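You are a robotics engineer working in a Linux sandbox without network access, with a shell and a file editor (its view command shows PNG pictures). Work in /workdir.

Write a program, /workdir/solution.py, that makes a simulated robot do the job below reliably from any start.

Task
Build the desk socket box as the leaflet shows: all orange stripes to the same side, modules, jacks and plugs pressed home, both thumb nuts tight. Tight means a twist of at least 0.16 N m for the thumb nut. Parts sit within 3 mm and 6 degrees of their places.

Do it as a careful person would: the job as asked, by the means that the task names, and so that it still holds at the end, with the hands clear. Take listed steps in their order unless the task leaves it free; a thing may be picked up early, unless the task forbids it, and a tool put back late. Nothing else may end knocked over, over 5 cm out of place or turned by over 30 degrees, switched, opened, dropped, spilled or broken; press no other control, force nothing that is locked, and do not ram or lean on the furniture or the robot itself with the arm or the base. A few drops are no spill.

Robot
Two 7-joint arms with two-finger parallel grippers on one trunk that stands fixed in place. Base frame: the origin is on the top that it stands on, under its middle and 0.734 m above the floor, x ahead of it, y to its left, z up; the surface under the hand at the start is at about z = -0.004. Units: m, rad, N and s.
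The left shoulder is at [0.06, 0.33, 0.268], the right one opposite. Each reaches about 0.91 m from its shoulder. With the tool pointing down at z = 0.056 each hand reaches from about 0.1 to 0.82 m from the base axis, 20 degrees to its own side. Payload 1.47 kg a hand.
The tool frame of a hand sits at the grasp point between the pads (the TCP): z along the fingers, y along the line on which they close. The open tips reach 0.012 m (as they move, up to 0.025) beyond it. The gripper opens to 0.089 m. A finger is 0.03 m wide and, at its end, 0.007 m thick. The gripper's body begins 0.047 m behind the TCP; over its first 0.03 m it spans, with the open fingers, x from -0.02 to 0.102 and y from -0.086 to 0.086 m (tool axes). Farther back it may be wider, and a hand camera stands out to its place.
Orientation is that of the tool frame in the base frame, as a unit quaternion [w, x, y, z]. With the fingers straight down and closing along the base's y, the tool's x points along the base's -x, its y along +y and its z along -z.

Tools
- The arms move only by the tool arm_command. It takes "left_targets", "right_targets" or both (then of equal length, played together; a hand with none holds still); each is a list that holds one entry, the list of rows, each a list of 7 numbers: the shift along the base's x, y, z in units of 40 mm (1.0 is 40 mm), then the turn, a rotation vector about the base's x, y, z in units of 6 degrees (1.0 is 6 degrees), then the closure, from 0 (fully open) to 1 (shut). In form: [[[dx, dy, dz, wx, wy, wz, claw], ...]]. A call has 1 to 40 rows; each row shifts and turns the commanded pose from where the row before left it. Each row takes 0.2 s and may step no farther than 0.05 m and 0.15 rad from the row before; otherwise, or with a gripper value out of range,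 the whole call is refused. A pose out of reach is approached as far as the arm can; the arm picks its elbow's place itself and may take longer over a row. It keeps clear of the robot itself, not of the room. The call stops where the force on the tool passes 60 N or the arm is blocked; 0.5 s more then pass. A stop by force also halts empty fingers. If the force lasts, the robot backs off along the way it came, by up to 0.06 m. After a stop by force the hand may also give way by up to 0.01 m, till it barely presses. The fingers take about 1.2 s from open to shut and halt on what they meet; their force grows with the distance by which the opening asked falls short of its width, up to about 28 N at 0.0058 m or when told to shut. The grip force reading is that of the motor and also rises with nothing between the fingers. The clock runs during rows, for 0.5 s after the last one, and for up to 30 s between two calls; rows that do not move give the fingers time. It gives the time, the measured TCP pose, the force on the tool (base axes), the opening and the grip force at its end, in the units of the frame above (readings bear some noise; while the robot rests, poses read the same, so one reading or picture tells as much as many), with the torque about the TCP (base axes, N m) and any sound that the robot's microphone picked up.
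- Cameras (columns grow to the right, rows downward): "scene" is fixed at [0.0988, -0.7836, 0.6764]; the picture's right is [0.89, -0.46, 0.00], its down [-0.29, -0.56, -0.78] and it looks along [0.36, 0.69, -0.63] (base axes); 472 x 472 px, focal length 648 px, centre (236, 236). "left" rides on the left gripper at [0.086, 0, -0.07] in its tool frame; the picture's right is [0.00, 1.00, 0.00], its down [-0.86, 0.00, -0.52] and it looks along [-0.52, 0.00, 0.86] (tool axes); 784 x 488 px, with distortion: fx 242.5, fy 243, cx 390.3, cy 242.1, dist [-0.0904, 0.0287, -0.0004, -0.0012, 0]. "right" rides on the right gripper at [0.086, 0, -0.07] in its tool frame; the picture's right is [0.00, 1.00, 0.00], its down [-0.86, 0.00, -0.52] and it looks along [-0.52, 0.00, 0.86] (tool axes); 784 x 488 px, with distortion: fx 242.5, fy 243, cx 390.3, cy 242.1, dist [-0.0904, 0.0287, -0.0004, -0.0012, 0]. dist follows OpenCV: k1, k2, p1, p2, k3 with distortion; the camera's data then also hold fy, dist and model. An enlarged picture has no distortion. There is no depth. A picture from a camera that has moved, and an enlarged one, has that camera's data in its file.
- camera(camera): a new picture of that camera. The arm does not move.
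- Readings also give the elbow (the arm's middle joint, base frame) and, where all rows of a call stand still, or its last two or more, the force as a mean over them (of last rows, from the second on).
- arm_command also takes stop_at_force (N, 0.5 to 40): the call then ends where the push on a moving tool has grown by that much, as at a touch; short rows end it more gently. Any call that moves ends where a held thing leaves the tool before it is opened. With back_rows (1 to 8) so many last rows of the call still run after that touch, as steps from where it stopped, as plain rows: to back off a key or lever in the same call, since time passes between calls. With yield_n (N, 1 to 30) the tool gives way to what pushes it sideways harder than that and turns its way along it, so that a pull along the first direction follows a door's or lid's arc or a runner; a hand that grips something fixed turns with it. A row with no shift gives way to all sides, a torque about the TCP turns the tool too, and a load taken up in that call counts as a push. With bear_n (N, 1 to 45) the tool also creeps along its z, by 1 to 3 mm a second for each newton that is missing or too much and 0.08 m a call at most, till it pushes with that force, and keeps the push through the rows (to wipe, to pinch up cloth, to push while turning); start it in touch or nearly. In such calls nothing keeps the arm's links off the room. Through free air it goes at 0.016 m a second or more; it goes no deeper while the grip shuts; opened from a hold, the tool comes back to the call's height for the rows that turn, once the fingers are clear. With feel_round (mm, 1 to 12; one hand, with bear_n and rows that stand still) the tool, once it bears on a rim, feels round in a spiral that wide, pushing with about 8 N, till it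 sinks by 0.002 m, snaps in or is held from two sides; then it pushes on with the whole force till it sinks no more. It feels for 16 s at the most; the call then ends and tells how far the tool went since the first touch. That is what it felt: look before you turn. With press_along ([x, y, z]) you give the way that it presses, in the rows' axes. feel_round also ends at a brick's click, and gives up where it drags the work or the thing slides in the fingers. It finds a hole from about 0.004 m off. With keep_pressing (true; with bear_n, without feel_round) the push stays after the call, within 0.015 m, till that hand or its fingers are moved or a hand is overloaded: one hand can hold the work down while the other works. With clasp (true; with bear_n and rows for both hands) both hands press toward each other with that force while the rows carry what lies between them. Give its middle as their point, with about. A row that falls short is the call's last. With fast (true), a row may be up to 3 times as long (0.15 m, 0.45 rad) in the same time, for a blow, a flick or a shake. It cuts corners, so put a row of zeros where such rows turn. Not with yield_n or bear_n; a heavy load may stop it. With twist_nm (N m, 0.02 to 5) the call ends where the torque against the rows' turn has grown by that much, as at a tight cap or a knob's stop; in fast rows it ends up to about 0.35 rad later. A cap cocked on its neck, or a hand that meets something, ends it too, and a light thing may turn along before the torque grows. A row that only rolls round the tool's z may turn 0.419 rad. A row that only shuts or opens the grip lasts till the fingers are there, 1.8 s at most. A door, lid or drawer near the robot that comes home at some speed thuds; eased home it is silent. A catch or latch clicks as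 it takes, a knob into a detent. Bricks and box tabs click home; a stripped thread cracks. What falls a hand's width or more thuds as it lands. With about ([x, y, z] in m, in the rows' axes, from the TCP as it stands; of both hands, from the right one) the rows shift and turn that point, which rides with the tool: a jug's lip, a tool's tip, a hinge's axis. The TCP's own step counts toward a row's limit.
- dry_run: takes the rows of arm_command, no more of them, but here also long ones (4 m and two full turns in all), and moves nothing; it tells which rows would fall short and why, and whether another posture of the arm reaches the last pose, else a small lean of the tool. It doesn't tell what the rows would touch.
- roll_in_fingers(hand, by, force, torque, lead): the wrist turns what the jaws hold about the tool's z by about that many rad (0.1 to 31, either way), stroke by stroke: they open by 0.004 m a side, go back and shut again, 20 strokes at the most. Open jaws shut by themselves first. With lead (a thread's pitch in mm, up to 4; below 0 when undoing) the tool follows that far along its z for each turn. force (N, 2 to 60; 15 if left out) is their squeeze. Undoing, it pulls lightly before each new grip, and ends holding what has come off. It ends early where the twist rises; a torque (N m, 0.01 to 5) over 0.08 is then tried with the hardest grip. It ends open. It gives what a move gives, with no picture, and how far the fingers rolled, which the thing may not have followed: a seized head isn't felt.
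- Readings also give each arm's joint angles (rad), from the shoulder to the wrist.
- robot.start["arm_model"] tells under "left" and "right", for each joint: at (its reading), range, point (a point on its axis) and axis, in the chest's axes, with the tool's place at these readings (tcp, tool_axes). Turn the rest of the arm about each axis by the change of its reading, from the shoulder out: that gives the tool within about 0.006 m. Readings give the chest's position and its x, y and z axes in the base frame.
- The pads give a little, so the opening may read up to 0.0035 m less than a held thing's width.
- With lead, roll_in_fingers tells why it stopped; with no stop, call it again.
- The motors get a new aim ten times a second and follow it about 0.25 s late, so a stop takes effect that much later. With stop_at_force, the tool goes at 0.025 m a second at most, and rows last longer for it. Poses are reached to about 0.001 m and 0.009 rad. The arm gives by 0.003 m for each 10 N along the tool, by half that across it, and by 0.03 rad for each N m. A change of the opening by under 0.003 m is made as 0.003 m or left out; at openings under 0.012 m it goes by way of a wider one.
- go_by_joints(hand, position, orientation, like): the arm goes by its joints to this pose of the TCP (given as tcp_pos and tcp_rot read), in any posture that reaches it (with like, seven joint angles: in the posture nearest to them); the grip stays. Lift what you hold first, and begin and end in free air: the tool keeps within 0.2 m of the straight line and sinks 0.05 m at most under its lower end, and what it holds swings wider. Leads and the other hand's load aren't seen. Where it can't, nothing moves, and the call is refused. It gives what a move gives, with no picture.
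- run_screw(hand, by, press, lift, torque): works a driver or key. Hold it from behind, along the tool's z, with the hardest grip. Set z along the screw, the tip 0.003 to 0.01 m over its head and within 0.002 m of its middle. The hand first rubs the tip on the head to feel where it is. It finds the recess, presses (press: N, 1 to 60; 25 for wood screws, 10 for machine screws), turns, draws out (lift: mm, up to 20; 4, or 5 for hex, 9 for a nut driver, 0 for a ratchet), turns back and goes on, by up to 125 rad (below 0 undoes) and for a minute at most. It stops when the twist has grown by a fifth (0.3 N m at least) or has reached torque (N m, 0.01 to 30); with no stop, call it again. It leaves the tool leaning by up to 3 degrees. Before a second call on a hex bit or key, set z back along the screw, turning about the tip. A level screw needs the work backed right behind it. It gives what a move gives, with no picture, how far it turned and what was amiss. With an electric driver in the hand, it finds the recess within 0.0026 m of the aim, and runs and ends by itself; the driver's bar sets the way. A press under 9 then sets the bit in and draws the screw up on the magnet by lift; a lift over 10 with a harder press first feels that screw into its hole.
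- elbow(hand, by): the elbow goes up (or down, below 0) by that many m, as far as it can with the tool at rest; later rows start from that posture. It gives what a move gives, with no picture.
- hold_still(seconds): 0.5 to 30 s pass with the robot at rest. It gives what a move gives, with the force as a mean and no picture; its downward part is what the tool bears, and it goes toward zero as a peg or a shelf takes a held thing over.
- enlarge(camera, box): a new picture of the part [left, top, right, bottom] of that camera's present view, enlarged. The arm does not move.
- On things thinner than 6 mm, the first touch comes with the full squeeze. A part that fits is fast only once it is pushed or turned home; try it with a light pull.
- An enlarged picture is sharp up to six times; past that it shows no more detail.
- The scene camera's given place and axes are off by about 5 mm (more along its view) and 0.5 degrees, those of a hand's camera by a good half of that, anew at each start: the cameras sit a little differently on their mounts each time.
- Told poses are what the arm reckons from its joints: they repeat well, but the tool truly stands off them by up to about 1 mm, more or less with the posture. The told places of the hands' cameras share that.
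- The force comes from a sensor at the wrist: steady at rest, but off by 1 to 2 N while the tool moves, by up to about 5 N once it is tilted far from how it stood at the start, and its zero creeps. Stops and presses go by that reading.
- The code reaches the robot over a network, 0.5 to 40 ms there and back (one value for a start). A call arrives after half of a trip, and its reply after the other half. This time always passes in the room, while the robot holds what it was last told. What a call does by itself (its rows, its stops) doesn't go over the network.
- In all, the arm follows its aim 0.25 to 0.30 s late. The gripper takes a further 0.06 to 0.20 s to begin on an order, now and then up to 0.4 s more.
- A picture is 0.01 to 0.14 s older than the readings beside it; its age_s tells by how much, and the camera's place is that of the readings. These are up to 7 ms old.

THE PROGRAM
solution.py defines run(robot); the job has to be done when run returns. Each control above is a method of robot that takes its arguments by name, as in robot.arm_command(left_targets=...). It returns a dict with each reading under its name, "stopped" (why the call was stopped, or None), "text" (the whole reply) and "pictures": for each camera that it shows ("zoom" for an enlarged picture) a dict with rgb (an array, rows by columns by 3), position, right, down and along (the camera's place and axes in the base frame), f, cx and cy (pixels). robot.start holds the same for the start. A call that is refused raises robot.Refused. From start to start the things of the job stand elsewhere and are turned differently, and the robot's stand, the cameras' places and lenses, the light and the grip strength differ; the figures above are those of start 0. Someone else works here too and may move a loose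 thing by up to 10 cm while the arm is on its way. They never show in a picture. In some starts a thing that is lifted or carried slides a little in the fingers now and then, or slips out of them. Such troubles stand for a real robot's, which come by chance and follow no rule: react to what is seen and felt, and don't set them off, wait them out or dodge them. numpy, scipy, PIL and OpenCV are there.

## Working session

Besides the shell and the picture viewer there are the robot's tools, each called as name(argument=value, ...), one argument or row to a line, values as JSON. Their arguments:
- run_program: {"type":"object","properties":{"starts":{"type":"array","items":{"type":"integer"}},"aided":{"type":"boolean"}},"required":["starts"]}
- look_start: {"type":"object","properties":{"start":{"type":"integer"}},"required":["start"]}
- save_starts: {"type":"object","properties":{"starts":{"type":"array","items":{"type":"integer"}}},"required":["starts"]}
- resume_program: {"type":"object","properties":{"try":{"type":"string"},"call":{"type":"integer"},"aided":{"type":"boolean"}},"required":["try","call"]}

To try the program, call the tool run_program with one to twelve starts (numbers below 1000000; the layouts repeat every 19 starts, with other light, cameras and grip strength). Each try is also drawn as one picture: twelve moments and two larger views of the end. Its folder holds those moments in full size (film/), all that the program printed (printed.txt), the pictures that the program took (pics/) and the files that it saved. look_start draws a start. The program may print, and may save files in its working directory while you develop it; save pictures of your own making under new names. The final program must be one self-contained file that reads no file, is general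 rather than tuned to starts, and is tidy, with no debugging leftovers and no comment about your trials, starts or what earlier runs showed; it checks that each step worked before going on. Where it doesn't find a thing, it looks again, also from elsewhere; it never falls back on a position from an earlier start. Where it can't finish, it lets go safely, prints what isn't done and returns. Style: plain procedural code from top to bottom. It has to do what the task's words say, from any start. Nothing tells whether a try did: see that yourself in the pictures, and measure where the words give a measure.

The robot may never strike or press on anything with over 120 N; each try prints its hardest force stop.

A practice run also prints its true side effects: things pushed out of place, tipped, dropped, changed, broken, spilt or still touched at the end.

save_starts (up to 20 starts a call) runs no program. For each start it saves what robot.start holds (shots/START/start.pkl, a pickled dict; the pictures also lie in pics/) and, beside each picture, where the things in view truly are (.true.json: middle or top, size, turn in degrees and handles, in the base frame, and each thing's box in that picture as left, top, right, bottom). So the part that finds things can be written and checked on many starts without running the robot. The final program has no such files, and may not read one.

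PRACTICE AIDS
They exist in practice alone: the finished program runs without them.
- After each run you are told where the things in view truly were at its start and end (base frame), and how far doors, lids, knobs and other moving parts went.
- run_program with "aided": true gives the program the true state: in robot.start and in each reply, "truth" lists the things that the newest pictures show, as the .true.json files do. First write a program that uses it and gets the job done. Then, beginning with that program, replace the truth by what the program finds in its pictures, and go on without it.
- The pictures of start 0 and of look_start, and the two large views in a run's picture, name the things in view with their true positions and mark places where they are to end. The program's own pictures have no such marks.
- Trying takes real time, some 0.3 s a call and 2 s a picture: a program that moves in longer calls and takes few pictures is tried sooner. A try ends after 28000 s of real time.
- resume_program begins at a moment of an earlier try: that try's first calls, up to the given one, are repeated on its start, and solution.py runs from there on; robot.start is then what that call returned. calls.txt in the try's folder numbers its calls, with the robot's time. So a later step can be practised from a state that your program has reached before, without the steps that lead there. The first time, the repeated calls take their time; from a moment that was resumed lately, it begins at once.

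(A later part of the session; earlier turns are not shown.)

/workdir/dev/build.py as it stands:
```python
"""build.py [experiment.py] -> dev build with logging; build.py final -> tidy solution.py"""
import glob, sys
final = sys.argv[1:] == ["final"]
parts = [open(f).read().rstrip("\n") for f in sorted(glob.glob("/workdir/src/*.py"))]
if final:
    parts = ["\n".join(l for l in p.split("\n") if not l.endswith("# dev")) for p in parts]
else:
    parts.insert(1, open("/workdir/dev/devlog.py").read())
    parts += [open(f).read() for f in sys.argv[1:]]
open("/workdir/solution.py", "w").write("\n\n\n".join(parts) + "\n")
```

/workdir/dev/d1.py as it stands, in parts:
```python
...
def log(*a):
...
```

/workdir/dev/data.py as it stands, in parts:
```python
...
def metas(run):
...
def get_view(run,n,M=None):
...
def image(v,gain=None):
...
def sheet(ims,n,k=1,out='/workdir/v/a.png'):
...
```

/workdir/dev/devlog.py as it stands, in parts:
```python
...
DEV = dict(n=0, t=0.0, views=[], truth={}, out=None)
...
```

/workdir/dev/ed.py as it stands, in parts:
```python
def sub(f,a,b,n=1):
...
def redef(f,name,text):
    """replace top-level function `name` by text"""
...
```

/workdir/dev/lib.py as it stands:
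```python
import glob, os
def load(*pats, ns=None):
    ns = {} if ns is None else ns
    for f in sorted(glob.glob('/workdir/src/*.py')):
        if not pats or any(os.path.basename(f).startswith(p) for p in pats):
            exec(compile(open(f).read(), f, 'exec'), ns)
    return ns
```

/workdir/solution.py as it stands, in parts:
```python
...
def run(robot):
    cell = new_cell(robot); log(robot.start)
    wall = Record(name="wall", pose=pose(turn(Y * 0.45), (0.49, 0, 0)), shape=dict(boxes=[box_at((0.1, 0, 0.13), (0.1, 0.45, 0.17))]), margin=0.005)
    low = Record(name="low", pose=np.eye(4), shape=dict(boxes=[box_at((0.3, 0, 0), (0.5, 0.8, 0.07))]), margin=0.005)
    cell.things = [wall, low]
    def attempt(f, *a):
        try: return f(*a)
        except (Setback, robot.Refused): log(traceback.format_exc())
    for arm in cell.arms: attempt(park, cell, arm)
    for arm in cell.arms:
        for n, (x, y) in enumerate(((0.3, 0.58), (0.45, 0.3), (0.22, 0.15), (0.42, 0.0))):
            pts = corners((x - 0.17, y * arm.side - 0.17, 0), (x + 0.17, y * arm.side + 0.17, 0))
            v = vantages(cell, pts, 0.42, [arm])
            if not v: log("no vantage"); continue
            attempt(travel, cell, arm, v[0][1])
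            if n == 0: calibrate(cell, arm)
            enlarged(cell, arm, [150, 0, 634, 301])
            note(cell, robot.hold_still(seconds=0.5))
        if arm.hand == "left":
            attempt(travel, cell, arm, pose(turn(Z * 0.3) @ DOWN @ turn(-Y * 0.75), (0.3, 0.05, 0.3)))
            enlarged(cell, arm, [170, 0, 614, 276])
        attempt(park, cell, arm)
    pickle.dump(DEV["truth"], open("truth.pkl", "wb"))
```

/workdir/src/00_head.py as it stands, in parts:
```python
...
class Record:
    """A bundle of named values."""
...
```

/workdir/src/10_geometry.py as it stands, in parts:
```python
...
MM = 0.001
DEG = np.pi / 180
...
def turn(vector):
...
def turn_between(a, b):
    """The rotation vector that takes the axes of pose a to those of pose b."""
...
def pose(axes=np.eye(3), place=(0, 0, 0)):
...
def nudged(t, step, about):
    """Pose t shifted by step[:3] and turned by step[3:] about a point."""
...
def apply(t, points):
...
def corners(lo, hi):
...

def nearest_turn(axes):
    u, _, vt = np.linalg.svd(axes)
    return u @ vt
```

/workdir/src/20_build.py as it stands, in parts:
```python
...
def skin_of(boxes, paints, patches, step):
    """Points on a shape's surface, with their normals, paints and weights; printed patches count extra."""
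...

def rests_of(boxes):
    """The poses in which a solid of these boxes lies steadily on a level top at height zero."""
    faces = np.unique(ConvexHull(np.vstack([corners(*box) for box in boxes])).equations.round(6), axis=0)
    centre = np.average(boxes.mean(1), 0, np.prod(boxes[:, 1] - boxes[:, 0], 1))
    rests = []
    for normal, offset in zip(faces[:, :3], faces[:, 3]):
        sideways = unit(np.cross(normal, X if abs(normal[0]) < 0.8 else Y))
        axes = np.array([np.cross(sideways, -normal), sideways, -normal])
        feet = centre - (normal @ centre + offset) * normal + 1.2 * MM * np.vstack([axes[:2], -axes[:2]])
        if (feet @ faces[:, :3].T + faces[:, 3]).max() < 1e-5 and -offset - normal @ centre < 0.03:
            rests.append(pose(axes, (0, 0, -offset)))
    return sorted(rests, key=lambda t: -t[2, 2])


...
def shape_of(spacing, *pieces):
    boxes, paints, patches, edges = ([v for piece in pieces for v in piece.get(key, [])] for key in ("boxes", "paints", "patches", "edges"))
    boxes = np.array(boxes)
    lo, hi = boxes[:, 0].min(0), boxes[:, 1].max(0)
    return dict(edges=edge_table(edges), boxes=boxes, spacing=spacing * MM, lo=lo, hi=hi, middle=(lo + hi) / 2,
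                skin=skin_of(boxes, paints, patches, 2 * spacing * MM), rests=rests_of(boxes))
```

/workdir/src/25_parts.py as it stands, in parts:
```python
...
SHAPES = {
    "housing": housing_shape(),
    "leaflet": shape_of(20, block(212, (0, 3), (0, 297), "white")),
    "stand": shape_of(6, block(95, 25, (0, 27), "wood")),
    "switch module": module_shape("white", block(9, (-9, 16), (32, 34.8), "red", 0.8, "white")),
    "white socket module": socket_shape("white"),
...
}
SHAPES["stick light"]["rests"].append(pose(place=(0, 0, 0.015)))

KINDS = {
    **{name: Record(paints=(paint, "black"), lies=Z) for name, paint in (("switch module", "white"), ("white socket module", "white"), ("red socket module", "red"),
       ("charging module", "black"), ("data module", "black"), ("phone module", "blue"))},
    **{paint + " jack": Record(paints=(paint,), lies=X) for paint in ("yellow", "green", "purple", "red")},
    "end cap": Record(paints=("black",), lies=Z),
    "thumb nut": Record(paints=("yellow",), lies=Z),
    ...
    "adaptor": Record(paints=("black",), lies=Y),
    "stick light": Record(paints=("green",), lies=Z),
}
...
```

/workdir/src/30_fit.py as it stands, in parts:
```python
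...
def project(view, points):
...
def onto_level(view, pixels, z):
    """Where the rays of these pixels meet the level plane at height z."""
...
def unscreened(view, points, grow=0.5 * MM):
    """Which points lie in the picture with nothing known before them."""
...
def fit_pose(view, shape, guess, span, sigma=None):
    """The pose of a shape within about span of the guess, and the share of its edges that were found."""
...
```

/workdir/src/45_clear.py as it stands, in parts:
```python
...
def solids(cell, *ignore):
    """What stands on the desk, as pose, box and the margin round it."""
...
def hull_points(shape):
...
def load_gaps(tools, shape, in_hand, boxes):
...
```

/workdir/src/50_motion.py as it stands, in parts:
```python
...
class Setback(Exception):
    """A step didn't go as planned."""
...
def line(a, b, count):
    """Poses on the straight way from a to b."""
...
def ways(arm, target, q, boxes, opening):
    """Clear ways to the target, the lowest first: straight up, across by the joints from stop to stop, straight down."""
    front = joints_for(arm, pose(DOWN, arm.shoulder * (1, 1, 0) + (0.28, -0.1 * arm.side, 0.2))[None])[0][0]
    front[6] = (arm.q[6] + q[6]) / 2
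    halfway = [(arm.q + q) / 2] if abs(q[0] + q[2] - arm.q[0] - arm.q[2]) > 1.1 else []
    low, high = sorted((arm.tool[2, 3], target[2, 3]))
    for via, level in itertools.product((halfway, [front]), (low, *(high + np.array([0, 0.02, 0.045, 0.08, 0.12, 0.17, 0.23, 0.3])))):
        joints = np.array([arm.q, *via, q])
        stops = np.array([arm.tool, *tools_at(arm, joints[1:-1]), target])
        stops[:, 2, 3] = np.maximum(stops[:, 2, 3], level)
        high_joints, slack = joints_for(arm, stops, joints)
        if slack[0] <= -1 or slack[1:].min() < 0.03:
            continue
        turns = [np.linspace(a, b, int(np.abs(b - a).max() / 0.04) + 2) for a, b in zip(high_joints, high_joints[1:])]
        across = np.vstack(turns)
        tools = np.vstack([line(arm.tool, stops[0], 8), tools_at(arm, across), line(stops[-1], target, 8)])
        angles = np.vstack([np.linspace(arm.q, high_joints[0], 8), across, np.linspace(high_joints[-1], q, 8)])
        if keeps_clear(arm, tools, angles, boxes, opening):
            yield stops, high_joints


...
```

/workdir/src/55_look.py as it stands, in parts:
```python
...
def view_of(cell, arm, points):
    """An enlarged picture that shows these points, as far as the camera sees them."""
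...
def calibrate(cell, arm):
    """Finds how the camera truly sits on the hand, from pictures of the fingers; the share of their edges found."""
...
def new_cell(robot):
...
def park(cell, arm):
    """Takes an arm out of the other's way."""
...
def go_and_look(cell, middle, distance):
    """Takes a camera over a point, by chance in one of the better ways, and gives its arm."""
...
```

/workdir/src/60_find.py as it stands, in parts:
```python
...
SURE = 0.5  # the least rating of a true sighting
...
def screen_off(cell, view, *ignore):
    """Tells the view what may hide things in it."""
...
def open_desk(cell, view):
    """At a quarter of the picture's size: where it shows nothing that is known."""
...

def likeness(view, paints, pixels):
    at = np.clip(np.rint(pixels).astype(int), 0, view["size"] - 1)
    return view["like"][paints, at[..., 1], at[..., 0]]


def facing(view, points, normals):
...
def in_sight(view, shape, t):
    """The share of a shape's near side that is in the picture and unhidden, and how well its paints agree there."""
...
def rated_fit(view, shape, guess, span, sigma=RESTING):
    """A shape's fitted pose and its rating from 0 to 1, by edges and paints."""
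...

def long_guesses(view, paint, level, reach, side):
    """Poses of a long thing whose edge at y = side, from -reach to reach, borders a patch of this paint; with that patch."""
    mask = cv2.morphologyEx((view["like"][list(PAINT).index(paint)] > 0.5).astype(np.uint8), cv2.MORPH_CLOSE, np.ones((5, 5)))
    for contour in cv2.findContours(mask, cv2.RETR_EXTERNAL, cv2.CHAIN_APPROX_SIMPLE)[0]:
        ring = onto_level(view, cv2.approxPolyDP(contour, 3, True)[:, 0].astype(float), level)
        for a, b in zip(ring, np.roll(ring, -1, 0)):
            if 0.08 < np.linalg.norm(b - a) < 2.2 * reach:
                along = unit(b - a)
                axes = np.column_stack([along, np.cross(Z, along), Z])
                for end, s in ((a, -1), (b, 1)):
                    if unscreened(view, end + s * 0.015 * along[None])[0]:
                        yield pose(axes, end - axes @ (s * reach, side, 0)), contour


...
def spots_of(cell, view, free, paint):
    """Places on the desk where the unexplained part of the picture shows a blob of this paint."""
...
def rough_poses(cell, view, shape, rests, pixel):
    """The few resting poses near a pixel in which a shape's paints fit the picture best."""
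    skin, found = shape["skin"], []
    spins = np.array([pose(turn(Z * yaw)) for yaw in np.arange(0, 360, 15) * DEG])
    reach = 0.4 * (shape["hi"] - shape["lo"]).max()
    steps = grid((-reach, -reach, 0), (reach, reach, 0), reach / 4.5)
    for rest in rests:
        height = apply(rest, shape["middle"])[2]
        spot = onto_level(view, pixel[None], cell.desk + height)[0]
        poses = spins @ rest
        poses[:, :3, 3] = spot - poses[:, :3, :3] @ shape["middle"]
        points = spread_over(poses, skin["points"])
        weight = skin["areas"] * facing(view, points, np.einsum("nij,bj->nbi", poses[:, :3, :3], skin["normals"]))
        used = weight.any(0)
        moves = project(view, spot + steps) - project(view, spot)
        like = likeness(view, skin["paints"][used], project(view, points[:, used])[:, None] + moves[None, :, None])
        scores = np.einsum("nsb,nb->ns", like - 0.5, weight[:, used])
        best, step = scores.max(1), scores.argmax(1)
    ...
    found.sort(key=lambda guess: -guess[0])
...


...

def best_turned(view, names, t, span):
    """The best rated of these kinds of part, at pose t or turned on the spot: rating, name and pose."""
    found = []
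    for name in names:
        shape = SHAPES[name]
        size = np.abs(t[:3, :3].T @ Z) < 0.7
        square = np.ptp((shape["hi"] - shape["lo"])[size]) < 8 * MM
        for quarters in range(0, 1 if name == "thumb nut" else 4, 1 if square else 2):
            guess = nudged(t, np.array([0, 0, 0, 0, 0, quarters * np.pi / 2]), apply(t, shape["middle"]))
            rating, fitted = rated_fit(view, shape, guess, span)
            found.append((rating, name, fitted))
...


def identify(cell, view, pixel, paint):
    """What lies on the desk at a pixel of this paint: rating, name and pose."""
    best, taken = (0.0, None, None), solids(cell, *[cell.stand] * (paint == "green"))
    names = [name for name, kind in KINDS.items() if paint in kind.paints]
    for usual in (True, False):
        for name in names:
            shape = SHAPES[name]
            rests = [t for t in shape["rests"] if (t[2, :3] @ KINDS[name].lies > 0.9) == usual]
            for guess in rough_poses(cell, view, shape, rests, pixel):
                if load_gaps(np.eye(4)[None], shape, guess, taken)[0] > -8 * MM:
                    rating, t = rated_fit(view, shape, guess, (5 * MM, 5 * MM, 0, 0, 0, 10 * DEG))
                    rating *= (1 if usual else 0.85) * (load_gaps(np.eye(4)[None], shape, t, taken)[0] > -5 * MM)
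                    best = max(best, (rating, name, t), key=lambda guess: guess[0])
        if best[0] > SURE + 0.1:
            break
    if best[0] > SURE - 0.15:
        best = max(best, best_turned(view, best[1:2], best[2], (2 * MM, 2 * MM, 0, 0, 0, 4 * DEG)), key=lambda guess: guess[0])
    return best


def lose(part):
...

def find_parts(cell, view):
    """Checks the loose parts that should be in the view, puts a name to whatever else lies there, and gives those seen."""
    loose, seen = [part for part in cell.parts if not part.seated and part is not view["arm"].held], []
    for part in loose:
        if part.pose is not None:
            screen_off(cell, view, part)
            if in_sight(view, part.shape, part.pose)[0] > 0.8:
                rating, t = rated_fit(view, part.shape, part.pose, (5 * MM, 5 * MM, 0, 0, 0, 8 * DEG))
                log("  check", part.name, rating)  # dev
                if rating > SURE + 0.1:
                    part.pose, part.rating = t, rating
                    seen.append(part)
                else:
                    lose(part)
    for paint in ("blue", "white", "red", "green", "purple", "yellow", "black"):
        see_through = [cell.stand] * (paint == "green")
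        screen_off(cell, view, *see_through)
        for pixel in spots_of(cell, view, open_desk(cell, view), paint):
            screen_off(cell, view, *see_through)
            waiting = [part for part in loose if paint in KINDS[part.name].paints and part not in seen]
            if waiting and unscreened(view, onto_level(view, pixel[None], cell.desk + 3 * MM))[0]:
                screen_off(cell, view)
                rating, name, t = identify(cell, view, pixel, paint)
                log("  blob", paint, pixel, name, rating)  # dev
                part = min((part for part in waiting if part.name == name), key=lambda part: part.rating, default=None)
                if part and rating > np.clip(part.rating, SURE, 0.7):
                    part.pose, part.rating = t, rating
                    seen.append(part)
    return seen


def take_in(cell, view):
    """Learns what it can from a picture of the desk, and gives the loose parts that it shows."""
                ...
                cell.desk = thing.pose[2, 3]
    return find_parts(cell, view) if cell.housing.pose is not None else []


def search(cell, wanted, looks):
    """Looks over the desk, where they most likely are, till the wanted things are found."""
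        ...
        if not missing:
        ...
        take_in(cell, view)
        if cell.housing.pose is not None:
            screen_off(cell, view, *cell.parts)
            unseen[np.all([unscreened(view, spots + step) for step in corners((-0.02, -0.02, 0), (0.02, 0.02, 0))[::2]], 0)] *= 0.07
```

```bash
cd /workdir && python3 -m cProfile -s tottime dev/d1.py 14 2>&1 | sed -n 6,24p | cut -c1-130; cat > dev/d2.py <<'E'
exec(open('/workdir/dev/data.py').read())
ims=[]
for s in (0,3,5,10,11,14):
    run=f'runs/012_start{s}'; M=metas(run); T=list(pickle.load(open(run+'/truth.pkl','rb')).values())
    L=[t for t in T if 'light' in t['name']][0]; print(L)
    for n in (12,13):
        v=get_view(run,n,M); p=project(v,np.array([L['centre']]))[0]; im=cv2.copyMakeBorder(image(v),200,200,200,200,0)
        yaw=L['yaw']*DEG
        x,y=np.clip(p,-100,v['size']+100).astype(int)+200; ims.append(cv2.resize(im[y-60:y+60,x-60:x+60],None,fx=2,fy=2))
sheet(ims,6)
E
python3 dev/d2.py
```

```text
   ncalls  tottime  percall  cumtime  percall filename:lineno(function)
      894    6.619    0.007   18.540    0.021 60_find.py:133(rough_poses)
    11133    3.864    0.000    3.902    0.000 _methods.py:98(_clip)
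   586799    3.268    0.000    3.268    0.000 {method 'reduce' of 'numpy.ufunc' objects}
     3254    3.032    0.001    7.448    0.002 60_find.py:47(likeness)
     9320    2.844    0.000    2.844    0.000 {built-in method numpy._core._multiarray_umath.c_einsum}
    35982    1.111    0.000    3.534    0.000 30_fit.py:41(hidden)
   238837    0.980    0.000    0.980    0.000 10_geometry.py:41(apply)
      918    0.854    0.001    2.618    0.003 30_fit.py:120(search_pose)
     4397    0.842    0.000    4.732    0.001 30_fit.py:63(unscreened)
     1976    0.808    0.000    1.754    0.001 45_clear.py:75(gaps)
    63384    0.606    0.000    0.606    0.000 {method 'astype' of 'numpy.ndarray' objects}
     3303    0.498    0.000    4.054    0.001 30_fit.py:78(edge_samples)
    22786    0.312    0.000    0.682    0.000 30_fit.py:22(project)
    69867    0.298    0.000    0.884    0.000 _linalg.py:2623(norm)
     3176    0.275    0.000    0.944    0.000 30_fit.py:106(edge_strength)
      767    0.252    0.000    4.729    0.006 30_fit.py:150(polish_pose)
    84304    0.229    0.000    0.575    0.000 _methods.py:117(_mean)
    59142    0.222    0.000    0.447    0.000 10_geometry.py:27(inverse)
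{'name': 'stick light', 'centre': [0.43, -0.43, 0.035], 'size': [0.02, 0.01, 0.048], 'yaw': -98.0, 'tilt': 0, 'foot_top_z': [0.011, 0.059]}
{'name': 'stick light', 'centre': [0.347, -0.208, 0.033], 'size': [0.02, 0.01, 0.048], 'yaw': -106.0, 'tilt': 0, 'foot_top_z': [0.009, 0.057]}
{'name': 'stick light', 'centre': [0.318, -0.57, 0.035], 'size': [0.02, 0.01, 0.048], 'yaw': -114.0, 'tilt': 0, 'foot_top_z': [0.011, 0.059]}
{'name': 'stick light', 'centre': [0.439, -0.569, 0.034], 'size': [0.02, 0.01, 0.048], 'yaw': -92.0, 'tilt': 0, 'foot_top_z': [0.01, 0.058]}
{'name': 'stick light', 'centre': [0.439, -0.534, 0.037], 'size': [0.02, 0.01, 0.048], 'yaw': -85.0, 'tilt': 0, 'foot_top_z': [0.013, 0.061]}
{'name': 'stick light', 'centre': [0.405, -0.523, 0.032], 'size': [0.02, 0.01, 0.048], 'yaw': -83.0, 'tilt': 0, 'foot_top_z': [0.008, 0.056]}
```

View /workdir/v/a.png

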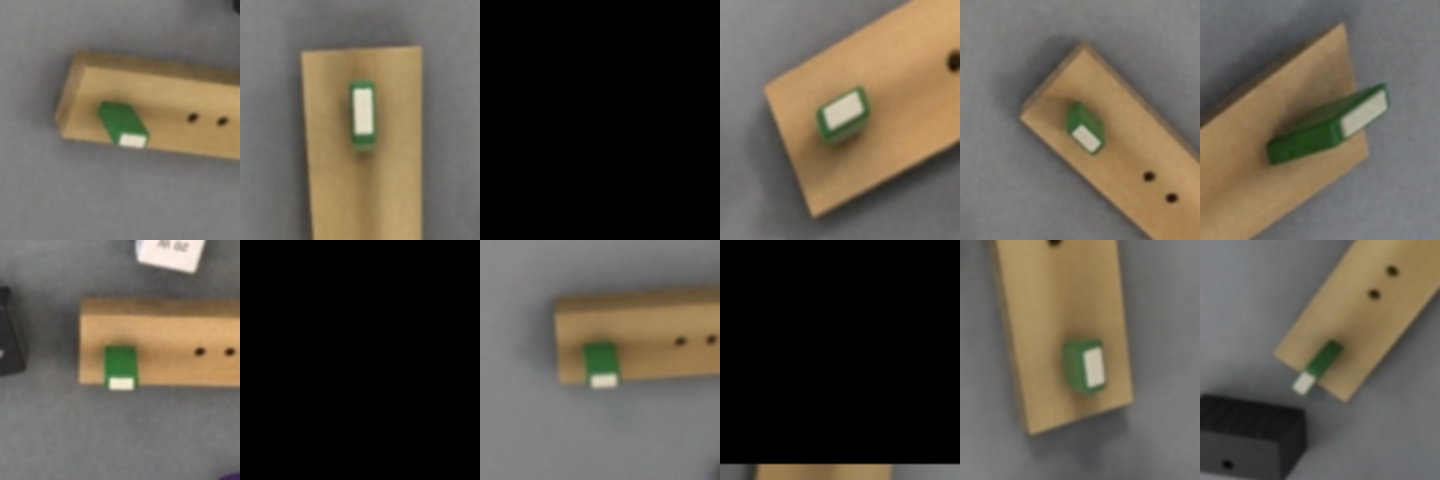

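```bash
cd /workdir && python3 - <<'E'
exec(open('/workdir/dev/ed.py').read())
sub('60','''    skin, found = shape["skin"], []
''','''    skin, found = shape["sketch"], []
''')
sub('20','''                skin=skin_of(boxes, paints, patches, 2 * spacing * MM), rests=rests_of(boxes))''','''                skin=skin_of(boxes, paints, patches, 2 * spacing * MM), sketch=skin_of(boxes, paints, patches, 3.5 * spacing * MM), rests=rests_of(boxes))''')
sub('25','''SHAPES["stick light"]["rests"].append(pose(place=(0, 0, 0.015)))\n''','')
redef('60','identify','''
def identify(cell, view, pixel, paint):
    """What lies on the desk at a pixel of this paint: rating, name and pose."""
    best, taken = (0.0, None, None), solids(cell)
    names = [name for name, kind in KINDS.items() if paint in kind.paints]
    for usual in (True, False):
        for name in names:
            shape = SHAPES[name]
            rests = [t for t in shape["rests"] if (abs(t[2, :3] @ KINDS[name].lies) > 0.9 and t[2, 2] > -0.9) == usual]
            for guess in rough_poses(cell, view, shape, rests, pixel):
                if load_gaps(np.eye(4)[None], shape, guess, taken)[0] > -8 * MM:
                    rating, t = rated_fit(view, shape, guess, (5 * MM, 5 * MM, 0, 0, 0, 10 * DEG))
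                    rating *= (1 if usual else 0.85) * (load_gaps(np.eye(4)[None], shape, t, taken)[0] > -5 * MM)
                    best = max(best, (rating, name, t), key=lambda guess: guess[0])
        if best[0] > SURE + 0.1:
            break
    if best[0] > SURE - 0.15:
        best = max(best, best_turned(view, best[1:2], best[2], (2 * MM, 2 * MM, 0, 0, 0, 4 * DEG)), key=lambda guess: guess[0])
    return best
''')
redef('60','find_parts','''
def find_parts(cell, view):
    """Checks the loose parts that should be in the view, puts a name to whatever else lies there, and gives those seen."""
    loose, seen = [part for part in cell.parts if not part.seated and part is not view["arm"].held], []
    for part in loose:
        guesses = [part.pose] if part.pose is not None else []
        if part.name == "stick light" and not guesses and cell.stand.pose is not None:
            guesses = [cell.stand.pose @ pose(place=(x, 0, 0.015)) for x in (-0.07, 0.07)]
        for guess in guesses:
            screen_off(cell, view, part)
            if in_sight(view, part.shape, guess)[0] > 0.7:
                rating, t = rated_fit(view, part.shape, guess, (5 * MM, 5 * MM, 0, 0, 0, 8 * DEG))
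                log("  check", part.name, rating)  # dev
                if rating > SURE:
                    part.pose, part.rating = t, rating
                    seen.append(part)
                elif len(guesses) == 1:
                    lose(part)
    for paint in ("blue", "white", "red", "green", "purple", "yellow", "black"):
        screen_off(cell, view)
        for pixel in spots_of(cell, view, open_desk(cell, view), paint):
            screen_off(cell, view)
            waiting = [part for part in loose if paint in KINDS[part.name].paints and part not in seen]
            if waiting and unscreened(view, onto_level(view, pixel[None], cell.desk + 3 * MM))[0]:
                rating, name, t = identify(cell, view, pixel, paint)
                log("  blob", paint, pixel, name, rating)  # dev
                part = min((part for part in waiting if part.name == name), key=lambda part: part.rating, default=None)
                if part and rating > np.clip(part.rating, SURE, 0.7):
                    part.pose, part.rating = t, rating
                    seen.append(part)
    return seen
''')
redef('60','likeness','''
def likeness(view, paints, pixels):
    column, row = (np.minimum(np.maximum(pixels[..., i] + 0.5, 0), view["size"][i] - 1).astype(int) for i in (0, 1))
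    return view["like"][paints, row, column]
''')
sub('25','''"stick light": Record(paints=("green",), lies=Z)''','''"stick light": Record(paints=("green",), lies=Y)''')
E
(python3 dev/d1.py 0 3 5 > /tmp/a.txt 2>&1 &  V=1 python3 dev/d1.py 10 14 11 > /tmp/b.txt; wait; cat /tmp/a.txt; grep -E "^[0-9]" /tmp/b.txt; grep -c blob /tmp/b.txt;  grep stick /tmp/b.txt | cut -c1-60| tr '\n' ' ')
```

```text
0 53s desk -3.0 -0.004 0.85 0.67 0.89 0.78 0.83 0.83 0.86 0.83 0.92 0.88 0.81 0.68 0.69 0.90 0.98 0.67 0.70 0.75 0.84 0.57
3 43s desk -4.3 -0.006 0.87 0.63 0.86 0.86 0.82 0.92 0.93 0.77 0.88 0.76 0.83 0.77 0.75 0.92 0.93 [thumb nut 0.62 ?stick light 81mm 0deg] [thumb nut 0.61 ?phone module 129mm 0deg] 0.92 0.93 0.66
5 45s desk -6.2 -0.004 0.89 0.59 0.85 0.89 [white socket module 0.92 ?socket module 3mm 0deg] [red socket module 0.95 ?socket module 4mm 0deg] [charging module 0.80 ?charging module 6mm 1deg] [data module 0.89 ?data module 5mm 0deg] [phone module 0.78 ?phone module 4mm 1deg] 0.76 [green jack 0.58 ?network jack 3mm 0deg] [purple jack 0.70 ?network jack 5mm 0deg] [red jack 0.85 ?network jack 3mm 0deg] [end cap 1.00 ?end cap 4mm 1deg] [end cap 0.95 ?end cap 3mm 0deg] [thumb nut 0.66 ?network jack 76mm 0deg] [thumb nut 0.65 ?network jack 99mm 0deg] 0.88 [adaptor 0.56 ?power adaptor 15mm 0deg] [stick light 0.55 ?stick light 3mm 0deg]
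10 42s desk -5.4 -0.005 0.87 0.66 0.98 0.76 0.92 0.65 0.73 0.83 0.88 0.74 0.82 0.86 0.64 0.89 [end cap 0.51 ?socket module 551mm 74deg] 0.67 [thumb nut 0.72 ?thumb nut 92mm 0deg] [charger 0.85 ?tablet charger 20mm 0deg] 0.97 0.65
14 31s desk -8.7 -0.007 0.94 0.67 0.87 switch module MISSING 0.87 0.82 [charging module 0.82 ?charging module 3mm 0deg] 0.73 0.88 0.79 0.75 0.79 0.76 1.00 0.93 [thumb nut 0.71 ?network jack 83mm 0deg] [thumb nut 0.74 ?tablet charger 85mm 0deg] 0.89 [adaptor 0.78 ?power adaptor 20mm 0deg] 0.53
11 58s desk -2.4 -0.002 0.85 0.66 0.99 0.87 0.69 0.87 charging module MISSING 0.78 0.78 0.78 0.54 0.71 0.73 0.84 0.96 [thumb nut 0.51 ?end cap 93mm 0deg] [thumb nut 0.64 ?stick light 160mm 0deg] 0.79 0.96 0.56
295
  check stick light 0.0   check stick light 0.0   check stick light 0.65   check stick light 0.0   check stick light 0.0   check stick light 0.54   check stick light 0.53   check stick light 0.0   check stick light 0.0   check stick light 0.56 11 58s desk -2.4 -0.002 0.85 0.66 0.99 0.87 0.69 0.87 chargi 
```

```bash
cd /workdir && python3 - <<'E'
exec(open('/workdir/dev/ed.py').read())
sub('20','''lo=lo, hi=hi, middle=(lo + hi) / 2,''','''lo=lo, hi=hi, middle=bulk_of(boxes),''')
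sub('20','''    centre = np.average(boxes.mean(1), 0, np.prod(boxes[:, 1] - boxes[:, 0], 1))
    rests = []''','''    centre, rests = bulk_of(boxes), []''')
sub('20','def rests_of(boxes):','''def bulk_of(boxes):
    return np.average(boxes.mean(1), 0, np.prod(boxes[:, 1] - boxes[:, 0], 1))


def rests_of(boxes):''')
redef('60','best_turned','''
def best_turned(view, names, t, span):
    """The best rated of these kinds of part, at pose t or a quarter turn or more from it: rating, name and pose."""
    found = []
    for name, quarters in itertools.product(names, range(4)):
        guess = nudged(t, np.array([0, 0, 0, 0, 0, quarters * np.pi / 2]), apply(t, SHAPES[name]["middle"]))
        rating, fitted = rated_fit(view, SHAPES[name], guess, span)
        found.append((rating, name, fitted))
    return max(found, key=lambda guess: guess[0])
''')
sub('60','(2 * MM, 2 * MM, 0, 0, 0, 4 * DEG)), key','(3 * MM, 3 * MM, 0, 0, 0, 4 * DEG)), key')
sub('60','''is not view["arm"].held], []
''','''is not view["arm"].held], []
    doubtful = []
''')
sub('60','''                elif len(guesses) == 1:
                    lose(part)
''','''                elif len(guesses) == 1:
                    doubtful += [(part, guess)] * bool(rating > 0.6 * SURE)
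                    lose(part)
''')
sub('60','''                    seen.append(part)
    return seen''','''                    seen.append(part)
    for part, guess in doubtful:
        if part.pose is None and load_gaps(np.eye(4)[None], part.shape, guess, solids(cell, cell.stand))[0] > -5 * MM:
            part.pose = guess
    return seen''')
open('src/60_find.py','a').write('''

def measure_housing(cell):
    """Fixes the housing's pose, and with it the desk's height, from two pictures of all of it."""
    housing, views = cell.housing, []
    for x in (-0.05, 0.05):
        arm = go_and_look(cell, apply(housing.pose, np.array([x, 0, 0.04])), 0.28)
        views.append(view_of(cell, arm, apply(housing.pose, hull_points(housing.shape))))
        screen_off(cell, views[-1], housing)
        t, share = fit_pose(views[-1], housing.shape, housing.pose, (8 * MM, 8 * MM, 4 * MM, 0, 0, 2 * DEG), (0.02, 0.02, 0.01, 0.003, 0.003, 0.1))
        log("housing", t[:3, 3] / MM, turn_between(np.eye(4), t) / DEG, share)  # dev
        if share < 0.35:
            lose(housing)
            raise Setback("the housing isn't where it seemed to be")
        housing.pose = t
        views[-1]["found"] = t
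    housing.pose = level(line(views[0]["found"], views[1]["found"], 3)[1])
    cell.desk, housing.rating = housing.pose[2, 3], 1.0
    for view in views:
        take_in(cell, view)
''')
sub('10','def nearest_turn','''def level(t):
    """Pose t with its z axis set upright."""
    return pose(turn(np.cross(t[:3, 2], Z)) @ t[:3, :3], t[:3, 3])


def nearest_turn''')
sub('60','def long_guesses(view, paint, level, reach, side):','def long_guesses(view, paint, z, reach, side):')
sub('60','.astype(float), level)','.astype(float), z)')
sub('60','''    return find_parts(cell, view) if cell.housing.pose is not None else []''','''    return find_parts(cell, view) if cell.housing.rating == 1 else []''')
sub('60','''        if cell.housing.pose is not None:
            screen_off(cell, view, *cell.parts)
            unseen[np.all([unscreened(view, spots + step) for step in corners((-0.02, -0.02, 0), (0.02, 0.02, 0))[::2]], 0)] *= 0.07''','''        screen_off(cell, view, *cell.parts)
        unseen[np.all([unscreened(view, spots + step) for step in corners((-0.02, -0.02, 0), (0.02, 0.02, 0))[::2]], 0)] *= 0.07''')
sub('50','for via, level in itertools','for via, height in itertools')
sub('50','np.maximum(stops[:, 2, 3], level)','np.maximum(stops[:, 2, 3], height)')
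E
cat > dev/e_survey.py <<'E'
def run(robot):
    cell = new_cell(robot); log(robot.start)
    try:
        for arm in cell.arms: park(cell, arm)
        for arm in cell.arms: calibrate(cell, arm)
        search(cell, [cell.housing], 12)
        measure_housing(cell)
        search(cell, cell.things, 16)
    except Exception: log(traceback.format_exc())
    log("FOUND", [(t.name, round(t.rating, 2)) for t in cell.things])
    pickle.dump(DEV["truth"], open("truth.pkl", "wb"))
    save_state(cell, "survey")
    print("missing", [t.name for t in cell.things if t.pose is None], "cpu %.0f" % time.process_time())
E
cat >> dev/devlog.py <<'E'
class Counted:
    """Counts the calls, so that a saved state names the call to resume from."""
    def __init__(s, robot): s.robot = robot; s.start = robot.start; s.Refused = robot.Refused
    def __getattr__(s, name):
        def call(**k):
            DEV["calls"] = DEV.get("calls", 0) + 1
            return getattr(s.robot, name)(**k)
        return call
def plain(v, cell):
    if isinstance(v, Record): return ("thing", cell.things.index(v))
    return v
def save_state(cell, tag):
    d = dict(desk=cell.desk, things=[{k: plain(v, cell) for k, v in vars(t).items() if k not in ("shape", "kind")} for t in cell.things],
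             arms=[{k: plain(v, cell) for k, v in vars(a).items()} for a in cell.arms], calls=DEV.get("calls", 0), t=DEV["t"], dice=cell.dice,
             extra={k: v for k, v in vars(cell).items() if k not in ("robot", "arms", "things", "parts", "housing", "leaflet", "stand", "dice", "desk")})
    for a in d["arms"]: a["lens"] = dict(a["lens"], rgb=np.zeros(np.shape(a["lens"]["rgb"])[:2] + (0,)))
    os.makedirs("state", exist_ok=True); pickle.dump(d, open("state/%04d.pkl" % d["calls"], "wb")); log("STATE", tag, "call", d["calls"])
def load_state(robot, path):
    d = pickle.load(open(path, "rb")); st = pickle.load(open("/workdir/shots/0/start.pkl", "rb"))
    cell = new_cell(Record(start=st, Refused=robot.Refused)); cell.robot = Counted(robot); cell.desk = d["desk"]; cell.dice = d["dice"]; vars(cell).update(d["extra"])
    for o, v in zip(cell.things + cell.arms, d["things"] + d["arms"]):
        vars(o).update({k: cell.things[x[1]] if isinstance(x, tuple) and x[:1] == ("thing",) else x for k, x in v.items() if k not in ("margin", "seat")})
    DEV["calls"] = d["calls"]; DEV["t"] = d["t"]
    return cell
E
sed -i 's/    cell = new_cell(robot); log(robot.start)/    cell = new_cell(Counted(robot)); log(robot.start)/' dev/e_survey.py
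python3 dev/build.py dev/e_survey.py && time python3 dev/fake.py 0 && cut -c1-200 /tmp/fake/log.txt | head -30
```

```text
missing ['housing', 'leaflet', 'stand', 'switch module', 'white socket module', 'red socket module', 'charging module', 'data module', 'phone module', 'yellow jack', 'green jack', 'purple jack', 'red jack', 'end cap', 'end cap', 'thumb nut', 'thumb nut', 'charger', 'adaptor', 'stick light'] cpu 4
   0.0 START 0
   3.3 travel left 3 level 0.3 planned [-1.08  -0.474  0.     2.284 -0.     1.332 -1.08 ] off 0.0
   5.0 travel right 2 level 0.3 planned [-1.08  -0.474  0.     2.284  0.     1.332  2.061] off 0.0
   5.2   picture 1 left
   5.4   picture 2 left
   5.6   picture 3 left
   5.6 calibrated left [0. 0. 0.] [0. 0. 0.] 0.0
   5.8   picture 4 right
   6.0   picture 5 right
   6.2   picture 6 right
   6.2 calibrated right [0. 0. 0.] [0. 0. 0.] 0.0
   6.2 search ['housing'] [ 0.35  -0.045  0.011]
   9.9 travel right 3 level 0.2922 planned [ 0.786 -0.257  0.     2.123  0.     1.275  0.786] off 0.0
   9.9   picture 7 right
   9.9   long housing 0.0
   9.9   long leaflet 0.0
   9.9   long stand 0.0
   9.9 search ['housing'] [ 0.38  -0.435  0.011]
  11.9 travel right 2 level 0.2922 planned [-0.298 -0.488  0.     2.317  0.     1.313  1.447] off 0.0
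  11.9   picture 8 right
  11.9   long housing 0.0
  11.9   long leaflet 0.0
  11.9   long stand 0.0
  11.9 search ['housing'] [0.38  0.345 0.011]
  13.5 travel right 2 level 0.3 planned [-1.08  -0.474  0.     2.284  0.     1.332  2.061] off 0.0
  15.5 travel left 2 level 0.2915 planned [-0.062 -0.54   0.     2.356 -0.     1.325 -1.807] off 0.0
  15.5   picture 9 left
  15.5   long housing 0.0
  15.5   long leaflet 0.0
  15.5   long stand 0.0
real	0m2.423s
user	0m3.838s
sys	0m0.118s
```

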